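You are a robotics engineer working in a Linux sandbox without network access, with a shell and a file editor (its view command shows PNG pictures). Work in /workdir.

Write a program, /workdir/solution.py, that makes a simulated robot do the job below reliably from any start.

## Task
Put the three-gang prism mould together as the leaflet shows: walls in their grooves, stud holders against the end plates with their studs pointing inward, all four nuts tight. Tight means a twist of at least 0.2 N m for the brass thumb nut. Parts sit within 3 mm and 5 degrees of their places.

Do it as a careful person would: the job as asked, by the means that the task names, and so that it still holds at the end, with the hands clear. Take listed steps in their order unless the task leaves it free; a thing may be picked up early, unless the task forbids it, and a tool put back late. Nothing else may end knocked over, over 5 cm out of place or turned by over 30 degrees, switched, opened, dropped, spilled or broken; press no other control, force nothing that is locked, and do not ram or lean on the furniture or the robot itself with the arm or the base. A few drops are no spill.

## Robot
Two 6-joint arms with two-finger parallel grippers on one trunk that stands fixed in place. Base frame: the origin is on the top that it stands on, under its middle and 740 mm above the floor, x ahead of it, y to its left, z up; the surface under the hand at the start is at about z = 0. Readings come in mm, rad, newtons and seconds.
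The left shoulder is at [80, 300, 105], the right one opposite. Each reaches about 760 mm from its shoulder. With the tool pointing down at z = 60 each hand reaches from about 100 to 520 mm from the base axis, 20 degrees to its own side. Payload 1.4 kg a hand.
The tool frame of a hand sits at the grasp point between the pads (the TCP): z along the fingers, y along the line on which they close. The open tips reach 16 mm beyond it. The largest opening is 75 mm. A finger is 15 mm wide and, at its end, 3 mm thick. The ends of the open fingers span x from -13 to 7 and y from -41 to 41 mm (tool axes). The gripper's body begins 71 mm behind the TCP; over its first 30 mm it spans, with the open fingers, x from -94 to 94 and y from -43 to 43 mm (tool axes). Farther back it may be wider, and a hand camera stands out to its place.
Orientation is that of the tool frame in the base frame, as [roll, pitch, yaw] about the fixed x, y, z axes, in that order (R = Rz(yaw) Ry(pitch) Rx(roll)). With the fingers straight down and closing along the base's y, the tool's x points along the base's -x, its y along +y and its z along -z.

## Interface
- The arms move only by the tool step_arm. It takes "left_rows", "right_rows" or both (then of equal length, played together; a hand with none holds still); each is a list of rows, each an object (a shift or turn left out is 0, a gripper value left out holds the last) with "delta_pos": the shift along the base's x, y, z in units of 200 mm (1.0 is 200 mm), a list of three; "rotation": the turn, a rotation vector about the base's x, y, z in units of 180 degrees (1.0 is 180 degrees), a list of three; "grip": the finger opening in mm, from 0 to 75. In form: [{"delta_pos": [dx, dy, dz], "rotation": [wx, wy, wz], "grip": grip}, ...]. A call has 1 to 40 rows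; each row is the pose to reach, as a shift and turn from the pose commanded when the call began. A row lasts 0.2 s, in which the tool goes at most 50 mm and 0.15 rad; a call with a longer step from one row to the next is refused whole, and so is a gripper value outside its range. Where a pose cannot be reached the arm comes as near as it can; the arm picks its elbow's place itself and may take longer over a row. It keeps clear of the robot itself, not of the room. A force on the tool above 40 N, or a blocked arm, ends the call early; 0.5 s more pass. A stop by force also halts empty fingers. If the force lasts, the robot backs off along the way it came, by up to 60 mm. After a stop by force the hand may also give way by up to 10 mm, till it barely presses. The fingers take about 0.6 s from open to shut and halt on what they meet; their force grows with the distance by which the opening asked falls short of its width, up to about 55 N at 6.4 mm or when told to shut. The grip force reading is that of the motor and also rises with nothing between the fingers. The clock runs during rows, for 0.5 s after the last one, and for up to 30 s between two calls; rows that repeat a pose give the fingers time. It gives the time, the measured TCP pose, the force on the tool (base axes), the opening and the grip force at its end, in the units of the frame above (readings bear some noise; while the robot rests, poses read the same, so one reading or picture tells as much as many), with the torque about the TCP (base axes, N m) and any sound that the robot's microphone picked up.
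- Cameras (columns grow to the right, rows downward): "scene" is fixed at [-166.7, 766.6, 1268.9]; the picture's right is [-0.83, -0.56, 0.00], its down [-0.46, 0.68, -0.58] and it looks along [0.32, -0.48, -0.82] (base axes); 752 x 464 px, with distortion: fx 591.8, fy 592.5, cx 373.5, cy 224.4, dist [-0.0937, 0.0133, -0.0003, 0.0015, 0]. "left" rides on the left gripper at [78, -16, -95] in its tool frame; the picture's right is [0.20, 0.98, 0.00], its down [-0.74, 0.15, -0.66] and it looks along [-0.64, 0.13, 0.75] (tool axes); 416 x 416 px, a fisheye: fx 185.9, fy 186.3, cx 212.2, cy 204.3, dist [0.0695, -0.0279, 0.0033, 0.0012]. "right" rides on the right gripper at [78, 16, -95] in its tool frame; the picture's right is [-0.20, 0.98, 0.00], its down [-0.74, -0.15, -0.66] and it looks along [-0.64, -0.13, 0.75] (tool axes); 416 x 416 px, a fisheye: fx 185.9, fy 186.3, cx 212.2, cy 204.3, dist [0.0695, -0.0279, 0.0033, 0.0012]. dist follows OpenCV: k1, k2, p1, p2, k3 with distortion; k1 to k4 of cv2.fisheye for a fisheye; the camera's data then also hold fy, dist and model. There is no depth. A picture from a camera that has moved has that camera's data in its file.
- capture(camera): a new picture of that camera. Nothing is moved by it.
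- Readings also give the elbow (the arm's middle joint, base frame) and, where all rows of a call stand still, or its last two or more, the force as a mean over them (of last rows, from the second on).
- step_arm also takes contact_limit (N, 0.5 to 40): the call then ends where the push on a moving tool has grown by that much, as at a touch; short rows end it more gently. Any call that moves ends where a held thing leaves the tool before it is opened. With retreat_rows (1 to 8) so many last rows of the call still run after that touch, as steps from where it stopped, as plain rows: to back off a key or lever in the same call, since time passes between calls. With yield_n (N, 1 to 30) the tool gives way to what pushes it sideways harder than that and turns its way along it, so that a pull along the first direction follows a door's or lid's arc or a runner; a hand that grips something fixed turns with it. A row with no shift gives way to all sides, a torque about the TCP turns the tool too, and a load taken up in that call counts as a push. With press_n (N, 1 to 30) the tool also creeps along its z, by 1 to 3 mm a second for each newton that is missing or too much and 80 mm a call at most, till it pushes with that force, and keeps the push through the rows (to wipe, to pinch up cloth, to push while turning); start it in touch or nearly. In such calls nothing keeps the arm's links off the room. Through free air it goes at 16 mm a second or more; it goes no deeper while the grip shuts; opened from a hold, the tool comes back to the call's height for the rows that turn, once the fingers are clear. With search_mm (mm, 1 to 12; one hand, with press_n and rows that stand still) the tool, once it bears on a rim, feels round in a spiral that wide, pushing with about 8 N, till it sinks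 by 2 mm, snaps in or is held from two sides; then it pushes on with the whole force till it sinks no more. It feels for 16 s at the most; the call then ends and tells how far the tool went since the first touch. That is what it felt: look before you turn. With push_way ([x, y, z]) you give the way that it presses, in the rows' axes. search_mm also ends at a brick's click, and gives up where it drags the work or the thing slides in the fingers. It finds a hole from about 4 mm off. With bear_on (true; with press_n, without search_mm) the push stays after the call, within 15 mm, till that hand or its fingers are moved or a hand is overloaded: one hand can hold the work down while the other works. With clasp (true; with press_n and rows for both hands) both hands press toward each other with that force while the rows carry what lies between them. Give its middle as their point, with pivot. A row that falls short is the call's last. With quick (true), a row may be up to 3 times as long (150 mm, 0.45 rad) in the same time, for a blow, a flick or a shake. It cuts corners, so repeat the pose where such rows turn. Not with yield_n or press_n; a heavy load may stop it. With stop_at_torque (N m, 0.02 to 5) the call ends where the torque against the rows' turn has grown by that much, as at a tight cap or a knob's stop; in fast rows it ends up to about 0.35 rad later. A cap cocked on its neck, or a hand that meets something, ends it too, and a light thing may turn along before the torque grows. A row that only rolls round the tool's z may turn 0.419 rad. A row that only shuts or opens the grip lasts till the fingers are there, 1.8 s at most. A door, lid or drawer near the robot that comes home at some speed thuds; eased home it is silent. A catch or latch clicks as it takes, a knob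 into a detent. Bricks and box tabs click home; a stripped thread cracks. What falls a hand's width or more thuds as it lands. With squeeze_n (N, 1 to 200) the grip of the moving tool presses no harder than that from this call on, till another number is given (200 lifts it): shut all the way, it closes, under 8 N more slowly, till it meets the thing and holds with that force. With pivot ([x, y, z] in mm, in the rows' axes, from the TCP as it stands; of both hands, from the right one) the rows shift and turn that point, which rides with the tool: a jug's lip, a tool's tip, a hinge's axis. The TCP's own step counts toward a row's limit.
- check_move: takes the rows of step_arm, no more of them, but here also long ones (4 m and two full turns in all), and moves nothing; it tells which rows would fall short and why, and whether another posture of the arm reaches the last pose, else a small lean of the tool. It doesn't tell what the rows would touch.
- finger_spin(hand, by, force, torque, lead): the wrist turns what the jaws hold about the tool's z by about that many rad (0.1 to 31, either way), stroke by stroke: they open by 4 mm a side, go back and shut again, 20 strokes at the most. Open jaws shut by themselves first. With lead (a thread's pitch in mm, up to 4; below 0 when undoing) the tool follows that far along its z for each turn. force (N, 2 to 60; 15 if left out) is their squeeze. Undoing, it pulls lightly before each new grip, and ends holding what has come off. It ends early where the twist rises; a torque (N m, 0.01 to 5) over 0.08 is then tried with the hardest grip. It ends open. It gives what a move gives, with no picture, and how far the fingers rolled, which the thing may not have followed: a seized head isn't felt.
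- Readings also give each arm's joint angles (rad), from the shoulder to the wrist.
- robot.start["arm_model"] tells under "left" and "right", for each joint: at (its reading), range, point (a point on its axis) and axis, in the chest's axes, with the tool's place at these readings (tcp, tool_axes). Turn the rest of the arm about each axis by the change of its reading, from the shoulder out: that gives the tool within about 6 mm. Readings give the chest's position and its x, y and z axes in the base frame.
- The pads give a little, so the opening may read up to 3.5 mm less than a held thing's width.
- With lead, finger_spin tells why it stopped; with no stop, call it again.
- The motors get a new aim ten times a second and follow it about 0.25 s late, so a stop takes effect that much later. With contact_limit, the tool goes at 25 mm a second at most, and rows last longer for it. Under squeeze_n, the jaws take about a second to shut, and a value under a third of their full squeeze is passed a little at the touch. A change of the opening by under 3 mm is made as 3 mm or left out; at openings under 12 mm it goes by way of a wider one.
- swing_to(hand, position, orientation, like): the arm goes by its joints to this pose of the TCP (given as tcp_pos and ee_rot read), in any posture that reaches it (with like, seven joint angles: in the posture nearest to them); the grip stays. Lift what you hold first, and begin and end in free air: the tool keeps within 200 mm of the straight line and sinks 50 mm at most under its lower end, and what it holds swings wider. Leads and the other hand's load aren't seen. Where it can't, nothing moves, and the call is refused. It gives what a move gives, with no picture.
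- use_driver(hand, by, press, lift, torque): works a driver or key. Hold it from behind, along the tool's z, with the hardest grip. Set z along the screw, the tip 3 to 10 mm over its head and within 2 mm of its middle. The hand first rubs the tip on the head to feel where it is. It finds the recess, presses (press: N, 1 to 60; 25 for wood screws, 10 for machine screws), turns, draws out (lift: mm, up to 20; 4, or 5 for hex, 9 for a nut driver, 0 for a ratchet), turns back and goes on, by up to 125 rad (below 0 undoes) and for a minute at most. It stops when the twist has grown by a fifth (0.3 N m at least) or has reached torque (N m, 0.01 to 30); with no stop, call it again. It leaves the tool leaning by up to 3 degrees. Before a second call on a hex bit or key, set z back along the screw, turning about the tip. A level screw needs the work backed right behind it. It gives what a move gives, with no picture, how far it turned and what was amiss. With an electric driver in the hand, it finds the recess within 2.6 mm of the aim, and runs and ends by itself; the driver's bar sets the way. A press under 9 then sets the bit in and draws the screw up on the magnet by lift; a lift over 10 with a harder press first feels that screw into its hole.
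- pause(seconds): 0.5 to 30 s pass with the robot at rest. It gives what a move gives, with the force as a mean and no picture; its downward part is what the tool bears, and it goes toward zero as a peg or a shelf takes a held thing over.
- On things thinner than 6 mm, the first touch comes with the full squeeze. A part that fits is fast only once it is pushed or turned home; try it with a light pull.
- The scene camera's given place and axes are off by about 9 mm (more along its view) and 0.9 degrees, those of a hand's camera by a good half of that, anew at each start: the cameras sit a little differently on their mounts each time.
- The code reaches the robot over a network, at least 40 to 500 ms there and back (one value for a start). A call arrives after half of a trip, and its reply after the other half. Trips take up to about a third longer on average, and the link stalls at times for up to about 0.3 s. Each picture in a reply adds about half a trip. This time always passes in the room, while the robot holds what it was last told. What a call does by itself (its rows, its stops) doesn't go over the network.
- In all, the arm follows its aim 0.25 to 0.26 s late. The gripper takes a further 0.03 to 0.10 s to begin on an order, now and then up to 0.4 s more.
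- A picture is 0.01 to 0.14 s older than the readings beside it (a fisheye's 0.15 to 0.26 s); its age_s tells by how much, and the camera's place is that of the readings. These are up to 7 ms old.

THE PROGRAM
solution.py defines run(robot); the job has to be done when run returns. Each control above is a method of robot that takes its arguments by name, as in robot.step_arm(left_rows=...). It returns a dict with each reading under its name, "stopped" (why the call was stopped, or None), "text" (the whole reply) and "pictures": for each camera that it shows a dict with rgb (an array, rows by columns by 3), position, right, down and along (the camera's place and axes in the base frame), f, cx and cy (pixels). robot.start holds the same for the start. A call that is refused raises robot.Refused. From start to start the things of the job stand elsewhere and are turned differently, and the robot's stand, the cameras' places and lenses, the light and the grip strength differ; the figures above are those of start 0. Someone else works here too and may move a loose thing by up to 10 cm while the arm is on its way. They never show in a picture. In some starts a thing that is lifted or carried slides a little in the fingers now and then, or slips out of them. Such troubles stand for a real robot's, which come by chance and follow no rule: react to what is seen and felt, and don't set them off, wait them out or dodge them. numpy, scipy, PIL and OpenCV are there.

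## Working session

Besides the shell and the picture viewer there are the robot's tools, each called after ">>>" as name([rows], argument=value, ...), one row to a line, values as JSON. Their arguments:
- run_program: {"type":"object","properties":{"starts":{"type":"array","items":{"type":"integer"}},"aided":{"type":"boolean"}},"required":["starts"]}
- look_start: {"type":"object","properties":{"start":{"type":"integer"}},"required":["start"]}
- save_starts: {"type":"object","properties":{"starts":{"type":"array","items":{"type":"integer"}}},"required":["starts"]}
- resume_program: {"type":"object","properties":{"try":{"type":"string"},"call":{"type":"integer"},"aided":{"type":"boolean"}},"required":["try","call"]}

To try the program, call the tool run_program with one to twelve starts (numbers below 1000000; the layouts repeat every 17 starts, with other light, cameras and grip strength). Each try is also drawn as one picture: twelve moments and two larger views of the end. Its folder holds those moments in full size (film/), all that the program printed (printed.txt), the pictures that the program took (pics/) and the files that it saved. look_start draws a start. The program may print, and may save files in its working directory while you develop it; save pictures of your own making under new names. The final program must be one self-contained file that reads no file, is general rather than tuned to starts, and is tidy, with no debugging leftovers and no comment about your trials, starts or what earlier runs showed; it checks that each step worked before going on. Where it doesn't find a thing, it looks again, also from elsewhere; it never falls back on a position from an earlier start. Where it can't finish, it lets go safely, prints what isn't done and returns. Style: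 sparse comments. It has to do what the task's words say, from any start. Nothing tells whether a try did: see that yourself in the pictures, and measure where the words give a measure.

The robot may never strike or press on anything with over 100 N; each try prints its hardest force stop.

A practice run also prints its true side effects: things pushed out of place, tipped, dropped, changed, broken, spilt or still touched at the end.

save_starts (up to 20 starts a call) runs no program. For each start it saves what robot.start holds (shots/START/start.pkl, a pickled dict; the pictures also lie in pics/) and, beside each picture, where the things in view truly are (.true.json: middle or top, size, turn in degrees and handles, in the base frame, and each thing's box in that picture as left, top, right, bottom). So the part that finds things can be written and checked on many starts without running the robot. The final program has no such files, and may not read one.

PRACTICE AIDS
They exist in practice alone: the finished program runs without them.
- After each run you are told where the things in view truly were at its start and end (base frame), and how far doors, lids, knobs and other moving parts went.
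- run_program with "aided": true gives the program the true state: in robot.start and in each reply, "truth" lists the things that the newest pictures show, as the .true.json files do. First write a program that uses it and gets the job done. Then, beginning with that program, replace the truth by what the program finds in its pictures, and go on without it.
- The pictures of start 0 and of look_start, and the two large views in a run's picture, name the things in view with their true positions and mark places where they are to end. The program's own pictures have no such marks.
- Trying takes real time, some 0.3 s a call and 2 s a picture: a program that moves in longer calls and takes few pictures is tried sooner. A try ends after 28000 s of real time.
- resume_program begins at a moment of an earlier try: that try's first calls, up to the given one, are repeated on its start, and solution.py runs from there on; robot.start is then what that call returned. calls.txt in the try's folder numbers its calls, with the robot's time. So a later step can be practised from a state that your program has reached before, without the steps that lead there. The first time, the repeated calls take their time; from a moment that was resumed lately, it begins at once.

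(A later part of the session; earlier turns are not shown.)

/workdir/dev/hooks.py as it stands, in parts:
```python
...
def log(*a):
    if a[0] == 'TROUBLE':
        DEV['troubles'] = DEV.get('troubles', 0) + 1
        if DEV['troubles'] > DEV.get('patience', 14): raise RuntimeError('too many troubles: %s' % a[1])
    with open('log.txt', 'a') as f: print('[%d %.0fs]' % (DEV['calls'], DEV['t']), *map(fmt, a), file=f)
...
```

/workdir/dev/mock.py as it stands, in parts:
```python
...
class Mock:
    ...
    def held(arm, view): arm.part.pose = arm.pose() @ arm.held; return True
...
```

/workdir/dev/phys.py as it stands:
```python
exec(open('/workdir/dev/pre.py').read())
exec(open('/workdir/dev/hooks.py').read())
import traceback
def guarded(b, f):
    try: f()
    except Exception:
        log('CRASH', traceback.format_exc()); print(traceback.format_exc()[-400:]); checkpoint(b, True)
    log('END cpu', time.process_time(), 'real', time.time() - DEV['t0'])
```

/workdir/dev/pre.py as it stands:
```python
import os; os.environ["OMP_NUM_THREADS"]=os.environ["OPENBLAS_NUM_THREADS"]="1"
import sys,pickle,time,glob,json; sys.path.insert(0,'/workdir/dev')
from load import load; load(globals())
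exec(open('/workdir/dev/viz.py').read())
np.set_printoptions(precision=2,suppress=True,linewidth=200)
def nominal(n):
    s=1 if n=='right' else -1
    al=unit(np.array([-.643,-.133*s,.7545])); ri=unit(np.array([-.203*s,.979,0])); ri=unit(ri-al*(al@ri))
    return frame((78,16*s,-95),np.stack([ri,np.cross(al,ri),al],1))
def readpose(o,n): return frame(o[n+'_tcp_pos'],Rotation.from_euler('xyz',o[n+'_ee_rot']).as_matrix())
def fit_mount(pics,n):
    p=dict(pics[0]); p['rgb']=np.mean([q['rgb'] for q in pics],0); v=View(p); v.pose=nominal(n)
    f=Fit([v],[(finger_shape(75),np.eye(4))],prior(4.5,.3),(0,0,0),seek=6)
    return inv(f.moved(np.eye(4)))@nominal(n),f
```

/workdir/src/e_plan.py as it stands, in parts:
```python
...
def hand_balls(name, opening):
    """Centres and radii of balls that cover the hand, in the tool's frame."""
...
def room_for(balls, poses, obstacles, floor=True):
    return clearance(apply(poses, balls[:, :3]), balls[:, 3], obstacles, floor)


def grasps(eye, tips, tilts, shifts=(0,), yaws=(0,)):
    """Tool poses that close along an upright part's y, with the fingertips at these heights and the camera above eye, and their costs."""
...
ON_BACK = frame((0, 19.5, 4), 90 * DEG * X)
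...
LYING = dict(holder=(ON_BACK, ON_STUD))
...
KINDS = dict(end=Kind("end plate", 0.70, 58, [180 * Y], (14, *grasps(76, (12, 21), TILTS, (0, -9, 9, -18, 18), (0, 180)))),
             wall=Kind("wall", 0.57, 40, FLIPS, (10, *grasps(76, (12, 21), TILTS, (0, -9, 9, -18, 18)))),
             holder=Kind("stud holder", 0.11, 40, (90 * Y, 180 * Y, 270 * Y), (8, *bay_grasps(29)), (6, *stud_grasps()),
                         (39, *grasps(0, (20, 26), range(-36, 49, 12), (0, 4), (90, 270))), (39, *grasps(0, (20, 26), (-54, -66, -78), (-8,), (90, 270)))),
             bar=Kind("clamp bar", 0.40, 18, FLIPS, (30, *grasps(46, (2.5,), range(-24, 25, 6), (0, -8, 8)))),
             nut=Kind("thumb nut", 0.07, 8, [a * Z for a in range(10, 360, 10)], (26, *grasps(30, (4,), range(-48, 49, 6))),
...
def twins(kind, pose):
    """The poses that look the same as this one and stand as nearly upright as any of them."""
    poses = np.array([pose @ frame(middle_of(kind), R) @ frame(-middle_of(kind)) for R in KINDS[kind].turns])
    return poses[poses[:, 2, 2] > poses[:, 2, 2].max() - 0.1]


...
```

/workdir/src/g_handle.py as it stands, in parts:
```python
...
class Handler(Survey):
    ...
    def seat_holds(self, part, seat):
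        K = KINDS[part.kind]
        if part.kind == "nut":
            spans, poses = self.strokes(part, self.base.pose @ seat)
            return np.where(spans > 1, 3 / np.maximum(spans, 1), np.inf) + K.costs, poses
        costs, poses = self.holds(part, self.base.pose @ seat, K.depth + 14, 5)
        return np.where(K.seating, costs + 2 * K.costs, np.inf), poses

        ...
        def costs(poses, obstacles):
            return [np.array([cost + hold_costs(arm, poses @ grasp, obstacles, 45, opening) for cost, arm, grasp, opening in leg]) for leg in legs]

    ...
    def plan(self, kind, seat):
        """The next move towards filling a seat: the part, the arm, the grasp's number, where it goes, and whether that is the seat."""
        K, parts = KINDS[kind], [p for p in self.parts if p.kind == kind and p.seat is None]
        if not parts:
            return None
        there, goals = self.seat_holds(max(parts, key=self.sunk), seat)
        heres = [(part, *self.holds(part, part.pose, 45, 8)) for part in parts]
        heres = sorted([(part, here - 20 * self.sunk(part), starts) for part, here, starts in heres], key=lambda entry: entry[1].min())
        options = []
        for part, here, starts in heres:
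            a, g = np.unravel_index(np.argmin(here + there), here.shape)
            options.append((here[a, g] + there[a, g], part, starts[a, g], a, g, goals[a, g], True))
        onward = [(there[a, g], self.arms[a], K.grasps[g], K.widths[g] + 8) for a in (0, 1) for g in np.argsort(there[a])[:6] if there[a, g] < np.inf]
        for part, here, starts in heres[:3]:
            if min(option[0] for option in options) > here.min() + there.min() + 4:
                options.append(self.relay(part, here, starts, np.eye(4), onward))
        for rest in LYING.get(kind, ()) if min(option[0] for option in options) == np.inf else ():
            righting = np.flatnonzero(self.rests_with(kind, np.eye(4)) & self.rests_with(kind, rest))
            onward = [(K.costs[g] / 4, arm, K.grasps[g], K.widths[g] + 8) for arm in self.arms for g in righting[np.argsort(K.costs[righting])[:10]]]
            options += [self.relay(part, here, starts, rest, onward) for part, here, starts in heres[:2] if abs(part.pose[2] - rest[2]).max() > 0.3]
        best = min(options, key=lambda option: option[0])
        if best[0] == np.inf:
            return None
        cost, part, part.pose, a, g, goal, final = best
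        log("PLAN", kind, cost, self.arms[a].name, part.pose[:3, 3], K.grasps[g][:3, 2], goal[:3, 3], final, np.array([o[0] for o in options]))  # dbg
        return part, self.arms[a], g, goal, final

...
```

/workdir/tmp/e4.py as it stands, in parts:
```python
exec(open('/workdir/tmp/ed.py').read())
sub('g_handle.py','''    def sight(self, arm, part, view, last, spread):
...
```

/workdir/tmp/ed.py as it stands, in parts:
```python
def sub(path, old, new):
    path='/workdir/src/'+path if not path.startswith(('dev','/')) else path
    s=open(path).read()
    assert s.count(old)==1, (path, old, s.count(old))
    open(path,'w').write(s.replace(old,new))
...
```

```bash
cd /workdir; cat src/b_shapes.py; cat src/e_plan.py
```

```text
# ---------------------------------------------------------------- shapes of the parts (mm)

PLATE, HEIGHT, BAR = 10.0, 40.0, 10.0
STUD_X, STUD_Y, STUD_TOP = 95.0, 50.0, 68.0
GROOVES = (-75.0, -25.0, 25.0, 75.0)
BAYS = (-50.0, 0.0, 50.0)


class Shape:
    """Edge samples for fitting to pictures, and boxes that stand for the solid."""

    def __init__(self, spacing=3.0):
        self.spacing = spacing
        self.samples = np.zeros((0, 4, 3))
        self.tags = np.zeros(0, "U8")
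        self.weights = np.zeros(0)
        self.rods = []
        self.boxes = np.zeros((0, 2, 3))

    def add(self, tag, weight, *columns):
        rows = np.stack(np.broadcast_arrays(*columns), 1).astype(float)
        self.weights = np.r_[self.weights, [weight] * len(rows)]
        self.samples = np.concatenate([self.samples, rows])
        self.tags = np.concatenate([self.tags, [tag] * len(rows)])

    def edge(self, a, b, face, other, tag):
        a, b = np.array(a, float), np.array(b, float)
        length = np.linalg.norm(b - a)
        n = max(1, int(round((length - 2) / self.spacing)))
        t = 0.5 + (np.arange(n) - (n - 1) / 2) * max(length - 2, 0) / n / length
        bevel = 0.15 * (face + other) * (tag != "finger")
        self.add(tag, np.clip(np.sqrt(20 / n), 0.5, 2), a + t[:, None] * (b - a) - bevel, unit(b - a), face, other)

    def ring(self, centre, radius, face, tag, outward=True):
        n = max(10, int(2 * np.pi * radius / self.spacing))
        u = unit(np.cross(face, (0.3, 0.5, 0.7)))
        radial = axis_turns(face, np.arange(n) * 2 * np.pi / n) @ u
        self.add(tag, 1 if outward else 2, centre + radius * radial, np.cross(face, radial), face, radial if outward else face)

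    def prism(self, outline, low, high):
        """An upright prism over a counter-clockwise outline."""
        corners = np.c_[np.array(outline, float), np.zeros(len(outline))]
        along = unit(np.roll(corners, -1, 0) - corners)
        sides = np.cross(along, Z)
        for i, a in enumerate(corners):
            b = corners[(i + 1) % len(corners)]
            self.edge(a + high * Z, b + high * Z, Z, sides[i], "top")
            self.edge(a + low * Z, b + low * Z, -Z, sides[i], "foot")
            if np.cross(along[i - 1], along[i])[2] > 0.9:
                self.edge(a + low * Z, a + high * Z, sides[i - 1], sides[i], "upright")

    def box(self, low, high):
        self.boxes = np.concatenate([self.boxes, [[low, high]]])

    def block(self, x, y, low, high):
        self.prism([(-x, -y), (x, -y), (x, y), (-x, y)], low, high)
        self.box((-x, -y, low), (x, y, high))

    def rod(self, a, b, radius, tag="rod"):
        self.rods.append((np.array(a, float), np.array(b, float), radius, tag))

    def edges_from(self, eye):
        """Points, tangents, tags and weights of the edges that face an eye given in the shape's frame."""
        P, tangent, face, other = np.moveaxis(self.samples, 1, 0)
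        sight = unit(eye - P)
        facing = np.maximum(np.sum(face * sight, 1), np.sum(other * sight, 1))
        weights = self.weights * np.clip(facing / 0.3, 0, 1) * np.where(self.tags == "foot", 0.6, 1)
        parts = [[column[facing > 0.05] for column in (P, tangent, self.tags, weights)]]
        for a, b, radius, tag in self.rods:
            axis = unit(b - a)
            out = (eye - a) - axis * ((eye - a) @ axis)
            c = radius / max(np.linalg.norm(out), radius * 1.001)
            n = max(2, int(np.linalg.norm(b - a) / self.spacing))
            line = a + ((np.arange(n) + 0.5) / n)[:, None] * (b - a)
            for s in (-1, 1):
                rim = radius * (c * unit(out) + s * np.sqrt(1 - c * c) * np.cross(axis, unit(out)))
                parts.append((line + rim, np.tile(axis, (n, 1)), np.array([tag] * n), np.full(n, min(1, 1.5 * np.sqrt(1 - c * c)))))
        return [np.concatenate(column) for column in zip(*parts)]


def rounded(x, y, radius):
    return [((x - radius) * sx + radius * np.cos(a), (y - radius) * sy + radius * np.sin(a))
            for k, (sx, sy) in enumerate([(1, 1), (-1, 1), (-1, -1), (1, -1)])
            for a in (k + np.linspace(0, 1, 4)) * np.pi / 2]


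def make_shapes():
    """Every long part lies along its x; a part's origin is the middle of its foot."""
    base = Shape(4.0)
    base.prism(rounded(125, 100, 8), 0, PLATE)
    base.box((-123, -98, 0), (123, 98, PLATE))
    for x in (-STUD_X, STUD_X):
        for y in (-STUD_Y, STUD_Y):
            base.rod((x, y, PLATE + 1), (x, y, STUD_TOP - 2), 3.0)
            base.box((x - 2, y - 2, PLATE), (x + 2, y + 2, STUD_TOP))

    end = Shape()
    notches = [c for g in GROOVES[::-1] for c in ((g + 5.5, 7), (g + 5.5, 3), (g - 5.5, 3), (g - 5.5, 7))]
    end.prism([(-88, -7), (88, -7), (88, 7)] + notches + [(-88, 7)], 0, HEIGHT)
    end.box((-88, -7, 0), (88, 3, HEIGHT))
    limits = [-88] + [g + s for g in GROOVES for s in (-5.5, 5.5)] + [88]
    for a, b in zip(limits[::2], limits[1::2]):
        end.box((a, 2, 0), (b, 7, HEIGHT))

    bar = Shape()
    bar.block(88, 15, 0, BAR)
    for x in (-STUD_Y, STUD_Y):
        end.ring(np.array((x, 0, HEIGHT)), 3.3, Z, "hole", outward=False)
        bar.ring(np.array((x, 0, BAR)), 3.3, Z, "hole", outward=False)

    wall = Shape()
    wall.block(91.5, 5, 0, HEIGHT)

    holder = Shape(2.0)
    holder.block(19.5, 4, 0, 39)
    holder.rod((0, 5, 19.5), (0, 18, 19.5), 3.0)
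    holder.box((-2, 4, 17.5), (2, 19, 21.5))

    nut = Shape(2.0)
    nut.ring(16 * Z, 13, Z, "top")
    nut.ring(5.3 * Z, 13, -Z, "foot")
    nut.ring(16 * Z, 2.9, Z, "hole", outward=False)
    nut.rod(6 * Z, 15 * Z, 13, "upright")
    nut.box((-11.5, -5.5, 0), (11.5, 5.5, 16))
    nut.box((-5.5, -11.5, 0), (5.5, 11.5, 16))
    nut.box((-9, -9, 0), (9, 9, 16))

    rack = Shape(4.0)
    rack.block(64, 90, 0, 8)
    for slot in (-60, 0, 60):
        for y in (slot - 7.5, slot + 7.5):
            rack.prism([(-60, y - 3), (60, y - 3), (60, y + 3), (-60, y + 3)], 8, 16)
            rack.box((-60, y - 3, 8), (60, y + 3, 16))

    leaflet = Shape(10.0)
    leaflet.block(210, 150, -3, 0)
    leaflet.box((-210, -150, -90), (210, 150, 0))
    leaflet.box((-210, -90, -175), (210, 30, 0))
    return dict(base=base, end=end, wall=wall, holder=holder, bar=bar, nut=nut, rack=rack, leaflet=leaflet)


SHAPES = make_shapes()
BARE_HOLDER = Shape()
BARE_HOLDER.box(*SHAPES["holder"].boxes[0])


def blocked(points, eye, boxes):
    """Which points the boxes hide from the eye."""
    d = (eye - points)[:, None]
    d = np.where(np.abs(d) < 1e-9, 1e-9, d)
    a = (boxes[:, 0] + 0.25 - points[:, None]) / d
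    b = (boxes[:, 1] - 0.25 - points[:, None]) / d
    enter, leave = np.minimum(a, b).max(-1), np.maximum(a, b).min(-1)
    return ((enter < leave) & (leave > 0) & (enter < 1)).any(1)


# The hand, in the tool's frame. A finger's points are (x, thickness from its pad, z).
FINGER_OUTLINE = [(-46.6, 1.7, -30.6), (-16.8, 0, 4), (-5.1, 0, 16.4), (4.8, 0, 16.4),
                  (6.2, 2.1, 16.4), (6.2, 7.1, -11.3), (6.6, 23.1, -50.8)]
FINGER_HULLS = [[(x, t, z) for x, z, thick in levels for t in (0, thick)] for levels in (
    [(6.5, 16.5, 2.3), (-5.2, 16.5, 2.3), (-17, 4, 4), (6.5, -11.3, 7.3), (-30, -11.3, 6)],
    [(6.5, -11.3, 7.3), (-30, -11.3, 6), (7, -51, 25), (7, -72, 25), (-68, -58, 20), (-68, -72, 20)])]
RAIL = [(x, y, z) for x in (-94, 4) for y in (-45, 45) for z in (-58, -95)]


def finger_points(points, side, opening):
    points = np.array(points, float)
    return np.c_[points[:, 0], side * (points[:, 1] + opening / 2), points[:, 2]]


def finger_shape(opening):
    shape = Shape(2.0)
    for side in (-1, 1):
        corners = finger_points(FINGER_OUTLINE, side, opening)
        for a, b in zip(corners, corners[1:]):
            shape.edge(a, b, X, X, "finger")
    return shape


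# ---------------------------------------------------------------- room to move, grasps

def hand_balls(name, opening):
    """Centres and radii of balls that cover the hand, in the tool's frame."""
    levels = [(16.5, -5, 2.3), (11, -10, 3.3), (5, -16, 4.4), (-3, -23, 5.8), (-11, -30, 7.3), (-20, -38, 11), (-30, -46, 15),
              (-40, -55, 19), (-50, -64, 23)]
    finger = [(x, t, z) for z, far, thick in levels for x in np.linspace(far, 6.4, int((6.4 - far) / 7) + 2) for t in (0, thick)]
    balls = [np.c_[finger_points(finger, side, opening), np.zeros(len(finger))] for side in (-1, 1)]
    y = camera_mount(name)[1, 3]
    body = [(x, y, z, 10) for x, z in ((-56, -53), (-68, -53.5), (-82, -58)) for y in range(-30, 31, 12)]
    body += [(x, y, -74, 18) for x in (-82, -60, -38, -14) for y in (-33, -11, 11, 33)]
    body += [(80, y, -100, 28), (50, 0.7 * y, -115, 18), (20, 0.4 * y, -125, 18), (-44, 0, -110, 42), (-44, 0, -155, 42), (-44, 0, -205, 62)]
    return np.vstack(balls + [body])


def part_balls(kind, radius):
    """Balls of this radius over a part's boxes."""
    grids = [np.stack(np.meshgrid(*[np.linspace(a, b, int((b - a) / 13) + 2) for a, b in box.T]), -1).reshape(-1, 3)
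             for box in SHAPES[kind].boxes]
    points = np.vstack(grids)
    return np.c_[points, np.full(len(points), radius)]


def clearance(centres, radii, obstacles, floor=True):
    """For each set of balls in a batch, the least distance (up to 30 mm) to the table and the obstacles."""
    least = np.minimum((centres[..., 2] - radii).min(-1), 30) if floor else np.full(centres.shape[:-2], 30.0)
    flat, radii = centres.reshape(-1, 3), np.broadcast_to(radii, centres.shape[:-1]).ravel()
    owner = np.repeat(np.arange(least.size), centres.shape[-2])
    least = np.array(least).ravel()
    low, high = flat.min(0) - 95, flat.max(0) + 95
    for boxes, T in obstacles:
        corners = apply(T, boxes.mean((0, 1))) + np.outer((-1, 1), np.abs(T[:3, :3]) @ np.ptp(boxes, axis=(0, 1)))
        if (corners[0] > high).any() or (corners[1] < low).any():
            continue
        local = apply(inv(T), flat)
        outside = np.maximum(boxes[:, 0].min(0) - local, local - boxes[:, 1].max(0)).max(1)
        near = np.flatnonzero(outside - radii < least[owner])
        d = np.maximum(boxes[:, 0] - local[near, None], local[near, None] - boxes[:, 1])
        distance = np.linalg.norm(np.maximum(d, 0), axis=-1) + np.minimum(d.max(-1), 0)
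        np.minimum.at(least, owner[near], distance.min(1) - radii[near])
    return least.reshape(centres.shape[:-2])


def room_for(balls, poses, obstacles, floor=True):
    return clearance(apply(poses, balls[:, :3]), balls[:, 3], obstacles, floor)


def grasps(eye, tips, tilts, shifts=(0,), yaws=(0,)):
    """Tool poses that close along an upright part's y, with the fingertips at these heights and the camera above eye, and their costs."""
    corners = finger_points(FINGER_OUTLINE[1:4] + [(6.4, 0, 16.4)], 1, 0)
    poses, costs = [], []
    for tip, yaw, tilt, shift in product(tips, yaws, tilts, shifts):
        R = rot(Y * tilt * DEG) @ DOWN
        pad = R @ (0, 0, 6 if tip < 15 else 11)
        poses.append(frame(turn=Z * yaw * DEG) @ frame((shift - pad[0], 0, tip - (corners @ R.T)[:, 2].min()), R))
        costs.append((tilt / 20) ** 2 + abs(shift) / 8 + (tip - tips[0]) / 6)
    sighted = apply(np.array(poses), camera_mount("left")[:3, 3])[:, 2] > eye
    return np.array(poses)[sighted], np.array(costs)[sighted]


# How the parts that may tumble can lie other than upright.
ON_BACK = frame((0, 19.5, 4), 90 * DEG * X)
ON_STUD = frame((0, 4, 0), -48 * DEG * X) @ frame((0, -4, 0))
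LYING = dict(holder=(ON_BACK, ON_STUD))


def bay_grasps(tip):
    """Grasps of a holder by its faces, with the fingers midway between the walls of a bay."""
    poses, costs = grasps(75, (tip,), TILTS, yaws=(0, 180))
    corners = finger_points(FINGER_OUTLINE, 1, 0)
    outline = apply(poses, np.linspace(corners[:-1], corners[1:], 30).reshape(-1, 3))
    across = np.ma.masked_where(outline[..., 2] > HEIGHT + 2.5, outline[..., 0])
    poses[:, 0, 3] -= (across.min(1) + across.max(1)) / 2
    narrow = np.array(across.max(1) - across.min(1) < 31 + (29 - tip) / 4)
    return poses[narrow], costs[narrow]


def stud_grasps():
    """Grasps of a holder that lies on its back."""
    poses, costs = grasps(0, (10.5, 16), (-48, -26, -20, 0, 20, 26, 44), yaws=(90, 270))
    poses = inv(ON_BACK) @ poses
    return poses[poses[:, 2, 2] < 0.01], costs[poses[:, 2, 2] < 0.01]


class Kind:
    """How a kind of part is handled: its name, its mass (kg), how deep it goes into its seat, the turns (degrees) that leave it
    looking the same, and sets of grasps with their widths: first those that seat it, then those that only fetch it."""

    def __init__(self, name, mass, depth, turns, *holds):
        self.name, self.mass, self.depth = name, mass, depth
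        self.turns = np.array([np.eye(3)] + [rot(v * DEG) for v in turns])
        columns = [(poses, costs, np.full(len(costs), width), np.full(len(costs), i == 0)) for i, (width, poses, costs) in enumerate(holds)]
        self.grasps, self.costs, self.widths, self.seating = map(np.concatenate, zip(*columns))
        self.costs = np.where(self.seating, self.costs, 6 + self.costs / 2)


TILTS = range(-42, 43, 6)
FLIPS = (180 * X, 180 * Y, 180 * Z)
KINDS = dict(end=Kind("end plate", 0.70, 58, [180 * Y], (14, *grasps(76, (12, 21), TILTS, (0, -9, 9, -18, 18), (0, 180)))),
             wall=Kind("wall", 0.57, 40, FLIPS, (10, *grasps(76, (12, 21), TILTS, (0, -9, 9, -18, 18)))),
             holder=Kind("stud holder", 0.11, 40, (90 * Y, 180 * Y, 270 * Y), (8, *bay_grasps(29)), (6, *stud_grasps()),
                         (39, *grasps(0, (20, 26), range(-36, 49, 12), (0, 4), (90, 270))), (39, *grasps(0, (20, 26), (-54, -66, -78), (-8,), (90, 270)))),
             bar=Kind("clamp bar", 0.40, 18, FLIPS, (30, *grasps(46, (2.5,), range(-24, 25, 6), (0, -8, 8)))),
             nut=Kind("thumb nut", 0.07, 8, [a * Z for a in range(10, 360, 10)], (26, *grasps(30, (4,), range(-48, 49, 6))),
                      (26, *grasps(30, (10.5,), range(-36, -5, 6), (0, 3, 6)))))
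# Grasps anywhere along a long part, which do for dragging it.
TOWS = {kind: grasps(30, tips, range(-60, 61, 6), (0, -40, 40, -60, 60, -76, 76), (0, 180))
        for kind, tips in dict(end=(14, 24), wall=(14, 24), bar=(2.5,)).items()}


def twins(kind, pose):
    """The poses that look the same as this one and stand as nearly upright as any of them."""
    poses = np.array([pose @ frame(middle_of(kind), R) @ frame(-middle_of(kind)) for R in KINDS[kind].turns])
    return poses[poses[:, 2, 2] > poses[:, 2, 2].max() - 0.1]


def seats(kind):
    """The places of a kind of part, in the base plate's frame."""
    if kind == "end":
        return [flat_pose(s * STUD_X, 0, PLATE, s * np.pi / 2) for s in (1, -1)]
    if kind == "wall":
        return [flat_pose(0, y, PLATE, 0) for y in GROOVES]
    if kind == "holder":
        return [flat_pose(s * (STUD_X - 11), y, PLATE, s * np.pi / 2) for s in (1, -1) for y in BAYS]
    if kind == "bar":
        return [flat_pose(s * STUD_X, 0, PLATE + HEIGHT, np.pi / 2) for s in (1, -1)]
    return [flat_pose(x, y, PLATE + HEIGHT + BAR, 0) for x in (STUD_X, -STUD_X) for y in (STUD_Y, -STUD_Y)]


def hold_costs(arm, tools, obstacles, lift, opening, strain=5):
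    """How awkward each of these tool poses is, also when lifted; infinite where it cannot be taken."""
    stack = np.stack([tools, shifted(tools, Z * lift)])
    q, room = arm.solve(stack)
    costs = np.where(room.min(0) > 0.05, 0.1 / np.maximum(room.min(0), 0.05), np.inf) + 4 * ramp(-arm.side * q[0, ..., 0], 1.1, 1.45)
    costs += strain * arm.stretched(q).max(0)
    opening = np.broadcast_to(opening, costs.shape)
    for width in np.unique(opening) if obstacles is not None else ():
        good = np.isfinite(costs) & (opening == width)
        if good.any():
            clear = room_for(hand_balls(arm.name, width), stack[:, good], obstacles + arm.keep_out).min(0)
            clear = np.minimum(clear, arm.elbow_room(q[0, good]) + 6)
            costs[good] += np.where(clear > 1.2, 3 / np.maximum(clear, 1.2), np.inf)
    return costs
```

```bash
cd /workdir; cat tmp/w4.py; cat tmp/w1.py; diff <(cat tmp/src_036/g_handle.py) src/g_handle.py | grep -n "ON_BACK" ; grep -n "ON_BACK" -r tmp/src_036/*.py
```

```text
exec(open('/workdir/dev/phys.py').read())
b = offline(Job, '036_start54', 689)
B=b.base.pose
h=[p for p in b.parts if p.kind=='holder' and p.seat is None][0]
s=[s for s in seats('holder') if not b.filled('holder',s)][0]
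g=KINDS['nut'].grasps[-1]; print(apply(g,finger_points(FINGER_OUTLINE,1,0)).round(1))
log0=log
def test(p,seat,name,poses):
    globals()['log']=lambda *a:0
    t=time.process_time(); out=[]
    for T in poses:
        p.pose=b.rested(p.kind,T); m=b.plan(p.kind,seat); out.append('-' if not m else 'D' if m[-1] else 'r')
    print(name,''.join(out),'%.1f'%((time.process_time()-t)/len(poses)))
mid=lambda kind,x,y,z,yaw,R: flat_pose(x,y,z,yaw*DEG)@frame(turn=R)@frame(-middle_of(kind))
b.plan('holder',s@LOOSE_HOLDER)
test(h,s@LOOSE_HOLDER,'stud side bay',[B@mid('holder',x,y+dy*np.cos(yaw*DEG),26,yaw,-48*DEG*X) for x in (-40,30) for y in (0,50) for yaw in (0,180) for dy in (-2,3)])
test(h,s@LOOSE_HOLDER,'back bay',[B@mid('holder',x,y,14,0,90*DEG*X) for x in (-40,30) for y in (-50,0,50)])
test(h,s@LOOSE_HOLDER,'upright bay',[B@mid('holder',x,50+dy,29.5,yaw,0*X) for x in (-40,30) for dy,yaw in ((-15,0),(-8,0),(0,0),(0,30),(0,60),(5,200))])
test(h,s@LOOSE_HOLDER,'lean bay',[B@mid('holder',x,50+dy,29,0,a*DEG*X) for x in (-40,30) for dy,a in ((-8,25),(-5,40),(-2,60),(3,-25))])
b.parts.remove(h)
for i,st in enumerate(seats('bar')):
    p=[p for p in b.parts if p.kind=='bar' and p.seat is None][0]; p.seat=st; p.pose=B@st
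ns=[p for p in b.parts if p.kind=='nut']
for p in ns[1:]: b.parts.remove(p)
n=ns[0]
test(n,seats('nut')[0],'nut bay',[B@mid('nut',x,y+dy,18,0,0*X) for x in (-40,30) for y in (0,50) for dy in (-6,-3,0,3,6)])
test(n,seats('nut')[0],'nut side',[mid('nut',300,y,13,yaw,90*DEG*X) for y in (250,-500) for yaw in (0,45,90,135,180,270)])
test(n,seats('nut')[0],'nut over',[mid('nut',300,y,8,0,180*DEG*X) for y in (250,-500)])
exec(open('/workdir/dev/phys.py').read())
b = offline(Job, '036_start52', 97)
for kind in ('end','end','wall','bar'):
    for rep in range(4):
        t=time.process_time()
        ps=[p for p in b.parts if p.kind==kind and p.seat is None]
        if not ps: break
        m=b.plan(kind, seats(kind)[0])
        if m: b.parts.remove(m[0]); print('picked', time.process_time()-t); continue
        m=b.plan_tow(kind); print(time.process_time()-t)
        if not m: print('NO TOW'); break
        m[1].pose=m[-1]
103:<             onward = [(0, arm, inv(ON_BACK) @ twin @ grasp, 14) for arm in self.arms for twin in twins(kind, ON_BACK) for grasp in steep]
104:<             options += [self.relay(part, here, starts, ON_BACK, onward) for part, here, starts in heres[:2]]
tmp/src_036/e_plan.py:63:ON_BACK = frame((0, 19.5, 4), 90 * DEG * X)
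tmp/src_036/e_plan.py:80:    poses, costs = np.concatenate([faces[0], inv(ON_BACK) @ stud[0]]), np.r_[faces[1], stud[1]]
tmp/src_036/g_handle.py:340:            onward = [(0, arm, inv(ON_BACK) @ twin @ grasp, 14) for arm in self.arms for twin in twins(kind, ON_BACK) for grasp in steep]
tmp/src_036/g_handle.py:341:            options += [self.relay(part, here, starts, ON_BACK, onward) for part, here, starts in heres[:2]]
tmp/src_036/h_job.py:301:        rest = ON_BACK if arm.part.kind == "holder" and abs(arm.held[2, 1]) > 0.85 else np.eye(4)
```

```bash
cd /workdir; cat > tmp/e1.py <<'EOF'
exec(open('/workdir/tmp/ed.py').read())
sub('src/e_plan.py', '''def seats(kind):''', '''def off_table(kind, rest):
    """Which grasps keep the hand off the table while the part lies in this way."""
    return room_for(hand_balls("left", 30), rest @ KINDS[kind].grasps, []) > 1.2


def seats(kind):''')
sub('src/g_handle.py', '''        K = KINDS[part.kind]
        here = np.where(room_for(hand_balls("left", 30), rest @ K.grasps, []) > 1.2, here, np.inf)
''', '''        K, here = KINDS[part.kind], np.where(off_table(part.kind, rest), here, np.inf)
''')
sub('src/g_handle.py', '''            righting = np.flatnonzero(self.rests_with(kind, np.eye(4)) & self.rests_with(kind, rest))
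            onward = [(K.costs[g] / 4, arm, K.grasps[g], K.widths[g] + 8) for arm in self.arms for g in righting[np.argsort(K.costs[righting])[:10]]]
''', '''            righting = np.flatnonzero(off_table(kind, np.eye(4)) & off_table(kind, rest))
            log("righting", len(righting), K.widths[righting], K.costs[righting])  # dbg
            onward = [(K.costs[g] / 4, arm, inv(rest) @ twin @ K.grasps[g], K.widths[g] + 8)
                      for arm, twin, g in product(self.arms, twins(kind, rest), righting[np.argsort(K.costs[righting])[:6]])]
''')
sub('src/h_job.py', '''        rest = ON_BACK if arm.part.kind == "holder" and abs(arm.held[2, 1]) > 0.85 else np.eye(4)
        grasp = inv(arm.held)
        under = max(2 - room_for(hand_balls(arm.name, arm.width + 10), (rest @ grasp)[None], [])[0], 0)
        spot''', '''        rests, grasp = np.array([np.eye(4), *LYING.get(arm.part.kind, ())]), inv(arm.held)
        unders = np.maximum(2 - room_for(hand_balls(arm.name, arm.width + 10), rests @ grasp, []), 0)
        rest, under = rests[np.argmin(unders)], unders.min()
        spot''')
EOF
python3 tmp/e1.py; cat > tmp/w5.py <<'EOF'
exec(open('/workdir/dev/phys.py').read())
K=KINDS['holder']
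for rest in LYING['holder']:
    r=np.flatnonzero(off_table('holder',np.eye(4))&off_table('holder',rest))
    print(len(r))
    for g in r[np.argsort(K.costs[r])]: print(g,K.widths[g],K.costs[g].round(1),K.grasps[g][:3,2].round(2),(rest@K.grasps[g])[:3,2].round(2),(rest@K.grasps[g])[:3,1].round(2))
EOF
python3 tmp/w5.py; time python3 tmp/w4.py 2>&1 | tail -20
```

```text
[[48.5  1.7 62.8]
 [22.5  0.  25.3]
 [12.2  0.  11.7]
 [ 2.3  0.  10.7]
 [ 0.9  2.1 10.5]
 [-2.   7.1 38.1]
 [-6.5 23.1 77.3]]
PLAN holder -9.17 right [ 375.62 -130.85   12.97] [ 0.    0.59 -0.81] [ 260. -420.    0.] False [  inf -9.17]
Traceback (most recent call last):
  File "/workdir/tmp/w4.py", line 16, in <module>
    test(h,s@LOOSE_HOLDER,'stud side bay',[B@mid('holder',x,y+dy*np.cos(yaw*DEG),26,yaw,-48*DEG*X) for x in (-40,30) for y in (0,50) for yaw in (0,180) for dy in (-2,3)])
    ~~~~^^^^^^^^^^^^^^^^^^^^^^^^^^^^^^^^^^^^^^^^^^^^^^^^^^^^^^^^^^^^^^^^^^^^^^^^^^^^^^^^^^^^^^^^^^^^^^^^^^^^^^^^^^^^^^^^^^^^^^^^^^^^^^^^^^^^^^^^^^^^^^^^^^^^^^^^^^^^^^^^^^
  File "/workdir/tmp/w4.py", line 12, in test
    p.pose=b.rested(p.kind,T); m=b.plan(p.kind,seat); out.append('-' if not m else 'D' if m[-1] else 'r')
                                 ~~~~~~^^^^^^^^^^^^^
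  File "/workdir/src/g_handle.py", line 370, in plan
    righting = np.flatnonzero(self.rests_with(kind, np.eye(4)) & self.rests_with(kind, rest))
                              ^^^^^^^^^^^^^^^
AttributeError: 'Job' object has no attribute 'rests_with'Traceback (most recent call last):
  File "/workdir/tmp/e1.py", line 2, in <module>
    sub('src/e_plan.py', '''def seats(kind):''', '''def off_table(kind, rest):
    ~~~^^^^^^^^^^^^^^^^^^^^^^^^^^^^^^^^^^^^^^^^^^^^^^^^^^^^^^^^^^^^^^^^^^^^^^^
        """Which grasps keep the hand off the table while the part lies in this way."""
        ^^^^^^^^^^^^^^^^^^^^^^^^^^^^^^^^^^^^^^^^^^^^^^^^^^^^^^^^^^^^^^^^^^^^^^^^^^^^^^^
    ...<2 lines>...
    
    
    def seats(kind):''')
    ^^^^^^^^^^^^^^^^^^^^
  File "<string>", line 3, in sub
FileNotFoundError: [Errno 2] No such file or directory: '/workdir/src/src/e_plan.py'
Traceback (most recent call last):
  File "/workdir/tmp/w5.py", line 4, in <module>
    r=np.flatnonzero(off_table('holder',np.eye(4))&off_table('holder',rest))
                     ^^^^^^^^^
NameError: name 'off_table' is not defined

real	0m6.308s
user	0m6.047s
sys	0m0.257s
```

```bash
cd /workdir; sed -i "s#'src/#'#" tmp/e1.py; python3 tmp/e1.py;  python3 tmp/w5.py; time python3 tmp/w4.py 2>&1 | tail -20
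```

```text
4
33 6 8.9 [ 0.   -0.72 -0.69] [ 0.    0.69 -0.72] [ 1. -0.  0.]
18 6 8.9 [ 0.   -0.67 -0.74] [ 0.    0.74 -0.67] [-1.  0.  0.]
26 6 9.3 [ 0.   -0.67 -0.74] [ 0.    0.74 -0.67] [-1.  0.  0.]
102 39 10.6 [-0.   -0.81 -0.59] [-0.    0.59 -0.81] [ 1. -0. -0.]
51
6 8 0.0 [ 0.  0. -1.] [ 0.   -0.74 -0.67] [ 0.    0.67 -0.74]
15 8 0.0 [ 0.  0. -1.] [ 0.   -0.74 -0.67] [-0.   -0.67  0.74]
7 8 0.1 [-0.1   0.   -0.99] [-0.1  -0.74 -0.67] [ 0.    0.67 -0.74]
5 8 0.1 [ 0.1   0.   -0.99] [ 0.1  -0.74 -0.67] [ 0.    0.67 -0.74]
14 8 0.1 [-0.1   0.   -0.99] [-0.1  -0.74 -0.67] [-0.   -0.67  0.74]
16 8 0.1 [ 0.1  -0.   -0.99] [ 0.1  -0.74 -0.67] [-0.   -0.67  0.74]
13 8 0.4 [-0.21  0.   -0.98] [-0.21 -0.73 -0.65] [-0.   -0.67  0.74]
8 8 0.4 [-0.21  0.   -0.98] [-0.21 -0.73 -0.65] [ 0.    0.67 -0.74]
17 8 0.4 [ 0.21 -0.   -0.98] [ 0.21 -0.73 -0.65] [-0.   -0.67  0.74]
4 8 0.4 [ 0.21  0.   -0.98] [ 0.21 -0.73 -0.65] [ 0.    0.67 -0.74]
12 8 0.8 [-0.31  0.   -0.95] [-0.31 -0.71 -0.64] [-0.   -0.67  0.74]
3 8 0.8 [ 0.31  0.   -0.95] [ 0.31 -0.71 -0.64] [ 0.    0.67 -0.74]
2 8 1.4 [ 0.41  0.   -0.91] [ 0.41 -0.68 -0.61] [ 0.    0.67 -0.74]
11 8 1.4 [-0.41  0.   -0.91] [-0.41 -0.68 -0.61] [-0.   -0.67  0.74]
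10 8 2.2 [-0.5   0.   -0.87] [-0.5  -0.64 -0.58] [-0.   -0.67  0.74]
1 8 2.2 [ 0.5   0.   -0.87] [ 0.5  -0.64 -0.58] [ 0.    0.67 -0.74]
9 8 3.2 [-0.59  0.   -0.81] [-0.59 -0.6  -0.54] [-0.   -0.67  0.74]
0 8 3.2 [ 0.59  0.   -0.81] [ 0.59 -0.6  -0.54] [ 0.    0.67 -0.74]
56 39 6.0 [ 0.  0. -1.] [ 0.   -0.74 -0.67] [ 1. -0.  0.]
38 39 6.2 [ 0.    0.21 -0.98] [ 0.   -0.59 -0.81] [-1.  0. -0.]
58 39 6.2 [ 0.    0.21 -0.98] [ 0.   -0.59 -0.81] [ 1. -0.  0.]
57 39 6.2 [ 0.  0. -1.] [ 0.   -0.74 -0.67] [ 1. -0.  0.]
59 39 6.4 [ 0.    0.21 -0.98] [ 0.   -0.59 -0.81] [ 1. -0.  0.]
39 39 6.4 [ 0.    0.21 -0.98] [ 0.   -0.59 -0.81] [-1.  0. -0.]
88 39 6.5 [ 0.  0. -1.] [ 0.   -0.74 -0.67] [ 1. -0.  0.]
70 39 6.7 [ 0.    0.21 -0.98] [ 0.   -0.59 -0.81] [-1.  0. -0.]
90 39 6.7 [ 0.    0.21 -0.98] [ 0.   -0.59 -0.81] [ 1. -0.  0.]
60 39 6.7 [ 0.    0.41 -0.91] [ 0.   -0.41 -0.91] [ 1. -0.  0.]
36 39 6.7 [ 0.    0.41 -0.91] [ 0.   -0.41 -0.91] [-1.  0. -0.]
89 39 6.8 [ 0.  0. -1.] [ 0.   -0.74 -0.67] [ 1. -0.  0.]
71 39 6.9 [ 0.    0.21 -0.98] [ 0.   -0.59 -0.81] [-1.  0. -0.]
91 39 6.9 [ 0.    0.21 -0.98] [ 0.   -0.59 -0.81] [ 1. -0.  0.]
61 39 7.0 [ 0.    0.41 -0.91] [ 0.   -0.41 -0.91] [ 1. -0.  0.]
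37 39 7.0 [ 0.    0.41 -0.91] [ 0.   -0.41 -0.91] [-1.  0. -0.]
68 39 7.2 [ 0.    0.41 -0.91] [ 0.   -0.41 -0.91] [-1.  0. -0.]
92 39 7.2 [ 0.    0.41 -0.91] [ 0.   -0.41 -0.91] [ 1. -0.  0.]
69 39 7.5 [ 0.    0.41 -0.91] [ 0.   -0.41 -0.91] [-1.  0. -0.]
93 39 7.5 [ 0.    0.41 -0.91] [ 0.   -0.41 -0.91] [ 1. -0.  0.]
34 39 7.6 [ 0.    0.59 -0.81] [ 0.   -0.21 -0.98] [-1.  0. -0.]
62 39 7.6 [ 0.    0.59 -0.81] [ 0.   -0.21 -0.98] [ 1. -0.  0.]
63 39 7.9 [ 0.    0.59 -0.81] [ 0.   -0.21 -0.98] [ 1. -0.  0.]
35 39 7.9 [ 0.    0.59 -0.81] [ 0.   -0.21 -0.98] [-1.  0. -0.]
94 39 8.1 [ 0.    0.59 -0.81] [ 0.   -0.21 -0.98] [ 1. -0.  0.]
66 39 8.1 [ 0.    0.59 -0.81] [ 0.   -0.21 -0.98] [-1.  0. -0.]
67 39 8.4 [ 0.    0.59 -0.81] [ 0.   -0.21 -0.98] [-1.  0. -0.]
95 39 8.4 [ 0.    0.59 -0.81] [ 0.   -0.21 -0.98] [ 1. -0.  0.]
64 39 8.9 [ 0.    0.74 -0.67] [ 0. -0. -1.] [ 1. -0.  0.]
65 39 9.1 [ 0.    0.74 -0.67] [ 0. -0. -1.] [ 1. -0.  0.]
96 39 9.4 [ 0.    0.74 -0.67] [ 0. -0. -1.] [ 1. -0.  0.]
97 39 9.6 [ 0.    0.74 -0.67] [ 0. -0. -1.] [ 1. -0.  0.]
100 39 10.6 [ 0.    0.81 -0.59] [ 0.    0.1  -0.99] [-1.  0. -0.]
[[48.5  1.7 62.8]
 [22.5  0.  25.3]
 [12.2  0.  11.7]
 [ 2.3  0.  10.7]
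 [ 0.9  2.1 10.5]
 [-2.   7.1 38.1]
 [-6.5 23.1 77.3]]
PLAN holder -9.17 right [ 375.62 -130.85   12.97] [ 0.    0.59 -0.81] [ 260. -420.    0.] False [  inf -9.17]
stud side bay rrrrrrrrrrrrrrrr 2.1
back bay rrrrrr 1.5
upright bay rrDDrrrrDDrr 1.5
lean bay rrrrrrrr 2.5
nut bay rDDDrrDDDrrDDDrrDDDr 2.8
nut side ------------ 1.0
nut over -- 0.9
real	2m30.948s
user	2m25.219s
sys	0m5.476s
```

```bash
cd /workdir; sed -i '/log("righting"/d' src/g_handle.py; time python3 tmp/w1.py 2>&1 | grep -v "tow goals" | cut -c1-200 | tail -30; bash dev/res.sh 036_start54 689 "(b.fill('holder'), b.check_holders())"; cat solution.py | head -30
```

```text
PLAN TOW end 7.66 left [695.8  441.02   0.  ] [84.9  -0.   38.82] [-0.81  0.   -0.59] 39 None
PLAN TOW end 8.51 left [695.8  441.02   0.  ] [84.9  -0.   38.82] [-0.81  0.   -0.59] 29 (array([484.71, 573.3 ]), 155.5600794728955, 138.42020004232143)
2.243750659
PLAN end 9.47 left [484.71 573.3    0.  ] [-0.41  0.   -0.91] [260. 390.   0.] False [10.85   inf  9.47]
picked 0.84330507
PLAN TOW end 10.21 left [717.1  517.17   0.  ] [84.9  -0.   38.82] [-0.81  0.   -0.59] 39 (array([481.32, 532.42]), -170.70308756754773, 150.53971573202602)
3.5184829289999997
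PLAN end 5.22 left [481.32 532.42   0.  ] [-0.41  0.   -0.91] [474.24 195.74  10.  ] True [5.22]
picked 0.06204053999999992
PLAN wall 5.55 left [494.28 457.31   0.  ] [ 0.31  0.   -0.95] [450.25  77.1   10.  ] True [ 5.55  7.99 10.94   inf]
picked 0.17385246
PLAN wall 7.99 left [548.88 396.98   0.  ] [ 0.41  0.   -0.91] [450.25  77.1   10.  ] True [ 7.99 10.94   inf  8.55]
picked 1.274951369
PLAN wall 10.72 left [568.68 310.01   0.  ] [ 0.5   0.   -0.87] [260. 450.   0.] False [10.94   inf 10.72]
picked 1.2655872099999996
PLAN TOW wall 2.47 left [716.63 252.74   0.  ] [64.46 -0.   29.73] [-0.74  0.   -0.67] 9 (array([529.6 , 314.33]), 159.68149494944507, 167.50204134623363)
7.368131517999998
PLAN bar 7.85 left [ 183.64 -180.13    0.  ] [ 0.41  0.   -0.91] [474.24 195.74  50.  ] True [ 7.85   inf 12.19]
picked 1.0750235900000007
PLAN TOW bar 7.66 right [-46.88 -86.35   0.  ] [-61.25   0.    19.87] [ 0.21  0.   -0.98] 19 None
PLAN TOW bar 7.73 right [-46.88 -86.35   0.  ] [-61.85   0.    20.08] [ 0.31  0.   -0.95] 19 None
PLAN TOW bar 7.87 right [-46.88 -86.35   0.  ] [-76.63   0.    19.48] [ 0.1   0.   -0.99] 19 (array([ -26.62, -140.51]), -178.60612924285167, 135.02077868616584)
7.089979637999999
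PLAN bar 14.82 right [ -26.62 -140.51    0.  ] [ 0.21  0.   -0.98] [290. -60.   0.] False [  inf 14.82]
picked 0.6255577999999993
exec(open('/workdir/dev/phys.py').read())
def run(robot):
    b = resume(Job, robot, '036_start54', 689)
    guarded(b, lambda: (b.fill('holder'), b.check_holders()))
real	0m26.021s
user	0m25.141s
sys	0m0.855s
```

>>> resume_program(try="036_start54", call=689)

```text
start 54: the program ran to its end; ended at 1327 s after 65 calls; force stops 0; side effects: none; picture: runs/041_start54/film.png
truly, at the start (base frame, mm): studded base plate middle [385.0, -78.0, 34.0], turned -84.0 degrees; grooved end plate middle [397.0, 420.0, 20.0], turned 52.0 degrees; grooved end plate middle [231.0, 317.0, 20.0], turned 84.0 degrees; mould wall middle [217.0, 189.0, 20.0], turned -82.0 degrees; mould wall middle [288.0, 167.0, 20.0], turned -108.0 degrees; mould wall middle [361.0, 164.0, 20.0], turned -85.0 degrees; mould wall middle [531.0, 253.0, 20.0], turned -120.0 degrees; brass stud holder middle [304.0, -280.0, 28.0], turned -88.0 degrees; brass stud holder middle [306.0, -340.0, 28.0], turned -88.0 degrees; brass stud holder middle [307.0, -400.0, 28.0], turned -88.0 degrees; brass stud holder middle [376.0, -263.0, 28.0], turned 92.0 degrees; brass stud holder middle [377.0, -323.0, 28.0], turned 92.0 degrees; brass stud holder middle [435.0, -348.0, 12.0], turned 160.0 degrees; blue clamp bar middle [443.0, -501.0, 5.0], turned -92.0 degrees; blue clamp bar middle [182.0, -573.0, 5.0], turned 7.0 degrees; brass thumb nut middle [137.0, -57.0, 8.0], turned -148.0 degrees
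truly, at the end (base frame, mm): studded base plate middle [385.0, -78.0, 34.0], turned -84.0 degrees; grooved end plate middle [376.0, 15.0, 30.0], turned 96.0 degrees; grooved end plate middle [396.0, -173.0, 30.0], turned -84.0 degrees; mould wall middle [411.0, -76.0, 30.0], turned -84.0 degrees; mould wall middle [461.0, -71.0, 30.0], turned -84.0 degrees; mould wall middle [361.0, -81.0, 30.0], turned -84.0 degrees; mould wall middle [311.0, -87.0, 30.0], turned 96.0 degrees; brass stud holder middle [428.0, 2.0, 30.0], turned -84.0 degrees; brass stud holder middle [377.0, -3.0, 30.0], turned -84.0 degrees; brass stud holder middle [345.0, -160.0, 30.0], turned 96.0 degrees; brass stud holder middle [444.0, -149.0, 30.0], turned 97.0 degrees; brass stud holder middle [328.0, -9.0, 30.0], turned -84.0 degrees; brass stud holder middle [394.0, -154.0, 30.0], turned 96.0 degrees; blue clamp bar middle [443.0, -501.0, 5.0], turned -92.0 degrees; blue clamp bar middle [182.0, -573.0, 5.0], turned 7.0 degrees; brass thumb nut middle [137.0, -57.0, 8.0], turned -148.0 degrees
```

```bash
cd /workdir; grep -E "PLAN|TROUBLE|RESULT|PINCH|AUDIT|SET UP|STOPPED|LOST|MOVED|TOWED|PULL|SNUG|INSPECT|cpu|closed|set down|held" runs/041_start54/log.txt | cut -c1-220; cat dev/build.py; cat dev/phys.py
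```

```text
[691 1221s] AUDIT [84. 50.] 0.00 20 [-0.1   0.44 -0.02] 0.86 78.95
[691 1221s] AUDIT [84. -0.] 0.00 20 [-0.41  0.25 -0.01] 0.88 89.60
[691 1221s] AUDIT [ 84. -50.] 0.00 20 [-0.42  0.32  0.  ] 0.84 65.02
[691 1221s] AUDIT [-84. -50.] 0.00 20 [0.09 1.15 0.03] 0.70 68.15
[691 1221s] AUDIT [-84.   0.] 0.00 20 [-0.11  0.47  0.02] 0.78 54.35
[691 1221s] PLAN holder -8.95 right [ 375.32 -130.21   12.97] [ 0.    0.59 -0.81] [ 260. -420.    0.] False [  inf -8.95]
[699 1233s] closed 38.20 53.50
[701 1236s] held [ 0.08  0.02  0.1  -0.25 -0.    0.27] 0.81 57.95 at [-15.08   0.    34.65]
[705 1247s] held [-0.77 -0.09  1.51 -0.05 -0.1  -0.08] 0.83 53.95 at [-15.     0.1   34.74]
[709 1253s] set down [ 3.58 -2.45 -2.64  0.51 -1.   -0.21]
[711 1256s] PLAN holder 1.51 right [ 263.58 -422.45    0.  ] [ 0.1   0.   -0.99] [ 366.15 -153.4    10.  ] True [1.51]
[721 1268s] closed 7.30 52.70
[723 1270s] held [-0.92 -0.03 -0.45 -0.1  -0.76  0.07] 0.94 49.96 at [-1.58 -0.   45.41]
[727 1278s] held [-1.47 -0.05  0.54  0.15 -0.23 -0.12] 0.90 49.60 at [-3.1   0.04 44.93]
[730 1281s] held [-1.08 -0.17 -0.57 -0.17  1.49 -0.19] 0.86 49.87 at [-3.23 -0.16 45.94]
[733 1284s] held [-0.66  0.06 -1.37 -0.03  1.31 -0.1 ] 0.80 48.68 at [-3.12 -0.19 45.44]
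[739 1300s] held wide [0. 0. 0. 0. 0. 0.] 0.00 -1.00 -1.00
[739 1300s] held [0. 0. 0. 0. 0. 0.] 0.00 0.00 at [-2.84 -0.07 44.63]
[739 1300s] RESULT holder 0 0 [-1.52 -1.55 -0.02] [-1.05 -0.22 -0.35]
[747 1318s] PINCH 21.70 [-0.8  0.1  2.7]
[754 1327s] AUDIT [84. 50.] 0.00 20 [-0.02  0.17 -0.02] 0.86 80.82
[754 1327s] AUDIT [84. -0.] 0.00 20 [0.8  0.19 0.05] 0.80 95.16
[754 1327s] AUDIT [ 84. -50.] 0.00 20 [-0.78  0.42  0.11] 0.95 80.05
[754 1327s] AUDIT [-84. -50.] 0.00 12 [-0.18  1.16 -0.01] 0.78 63.13
[754 1327s] AUDIT [-84.   0.] 0.00 13 [-0.44  0.31 -0.  ] 0.80 43.82
[754 1327s] AUDIT [-84.  50.] 0.00 20 [ 0.75  0.01 -0.03] 0.99 81.79
[754 1327s] END cpu 7.45 real 142.50
import glob,sys
head='''"""Puts the three-gang prism mould together.

The arms are calibrated on the base plate, the bench is surveyed with the hand cameras, and each part is then picked,
lined up and set in by fitting its edges to close pictures. The order is end plates, walls, stud holders, bars, nuts.
"""
'''
body=''.join(l for f in sorted(glob.glob('/workdir/src/*.py')) for l in open(f) if not l.rstrip().endswith('# dbg'))
open(sys.argv[1] if len(sys.argv)>1 else '/workdir/solution.py','w').write(head+body)
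exec(open('/workdir/dev/pre.py').read())
exec(open('/workdir/dev/hooks.py').read())
import traceback
def guarded(b, f):
    try: f()
    except Exception:
        log('CRASH', traceback.format_exc()); print(traceback.format_exc()[-400:]); checkpoint(b, True)
    log('END cpu', time.process_time(), 'real', time.time() - DEV['t0'])
```

```bash
cd /workdir; grep -h -B1 "RESULT holder" runs/036_start5[0-3]/log.txt | grep held | cut -c1-150 | head -40; python3 dev/build.py tmp/built.py; python3 -m pyflakes tmp/built.py 2>&1 | head; wc tmp/built.py
```

```text
python3.13: No module named pyflakes
  2517  17031 134040 tmp/built.py
```

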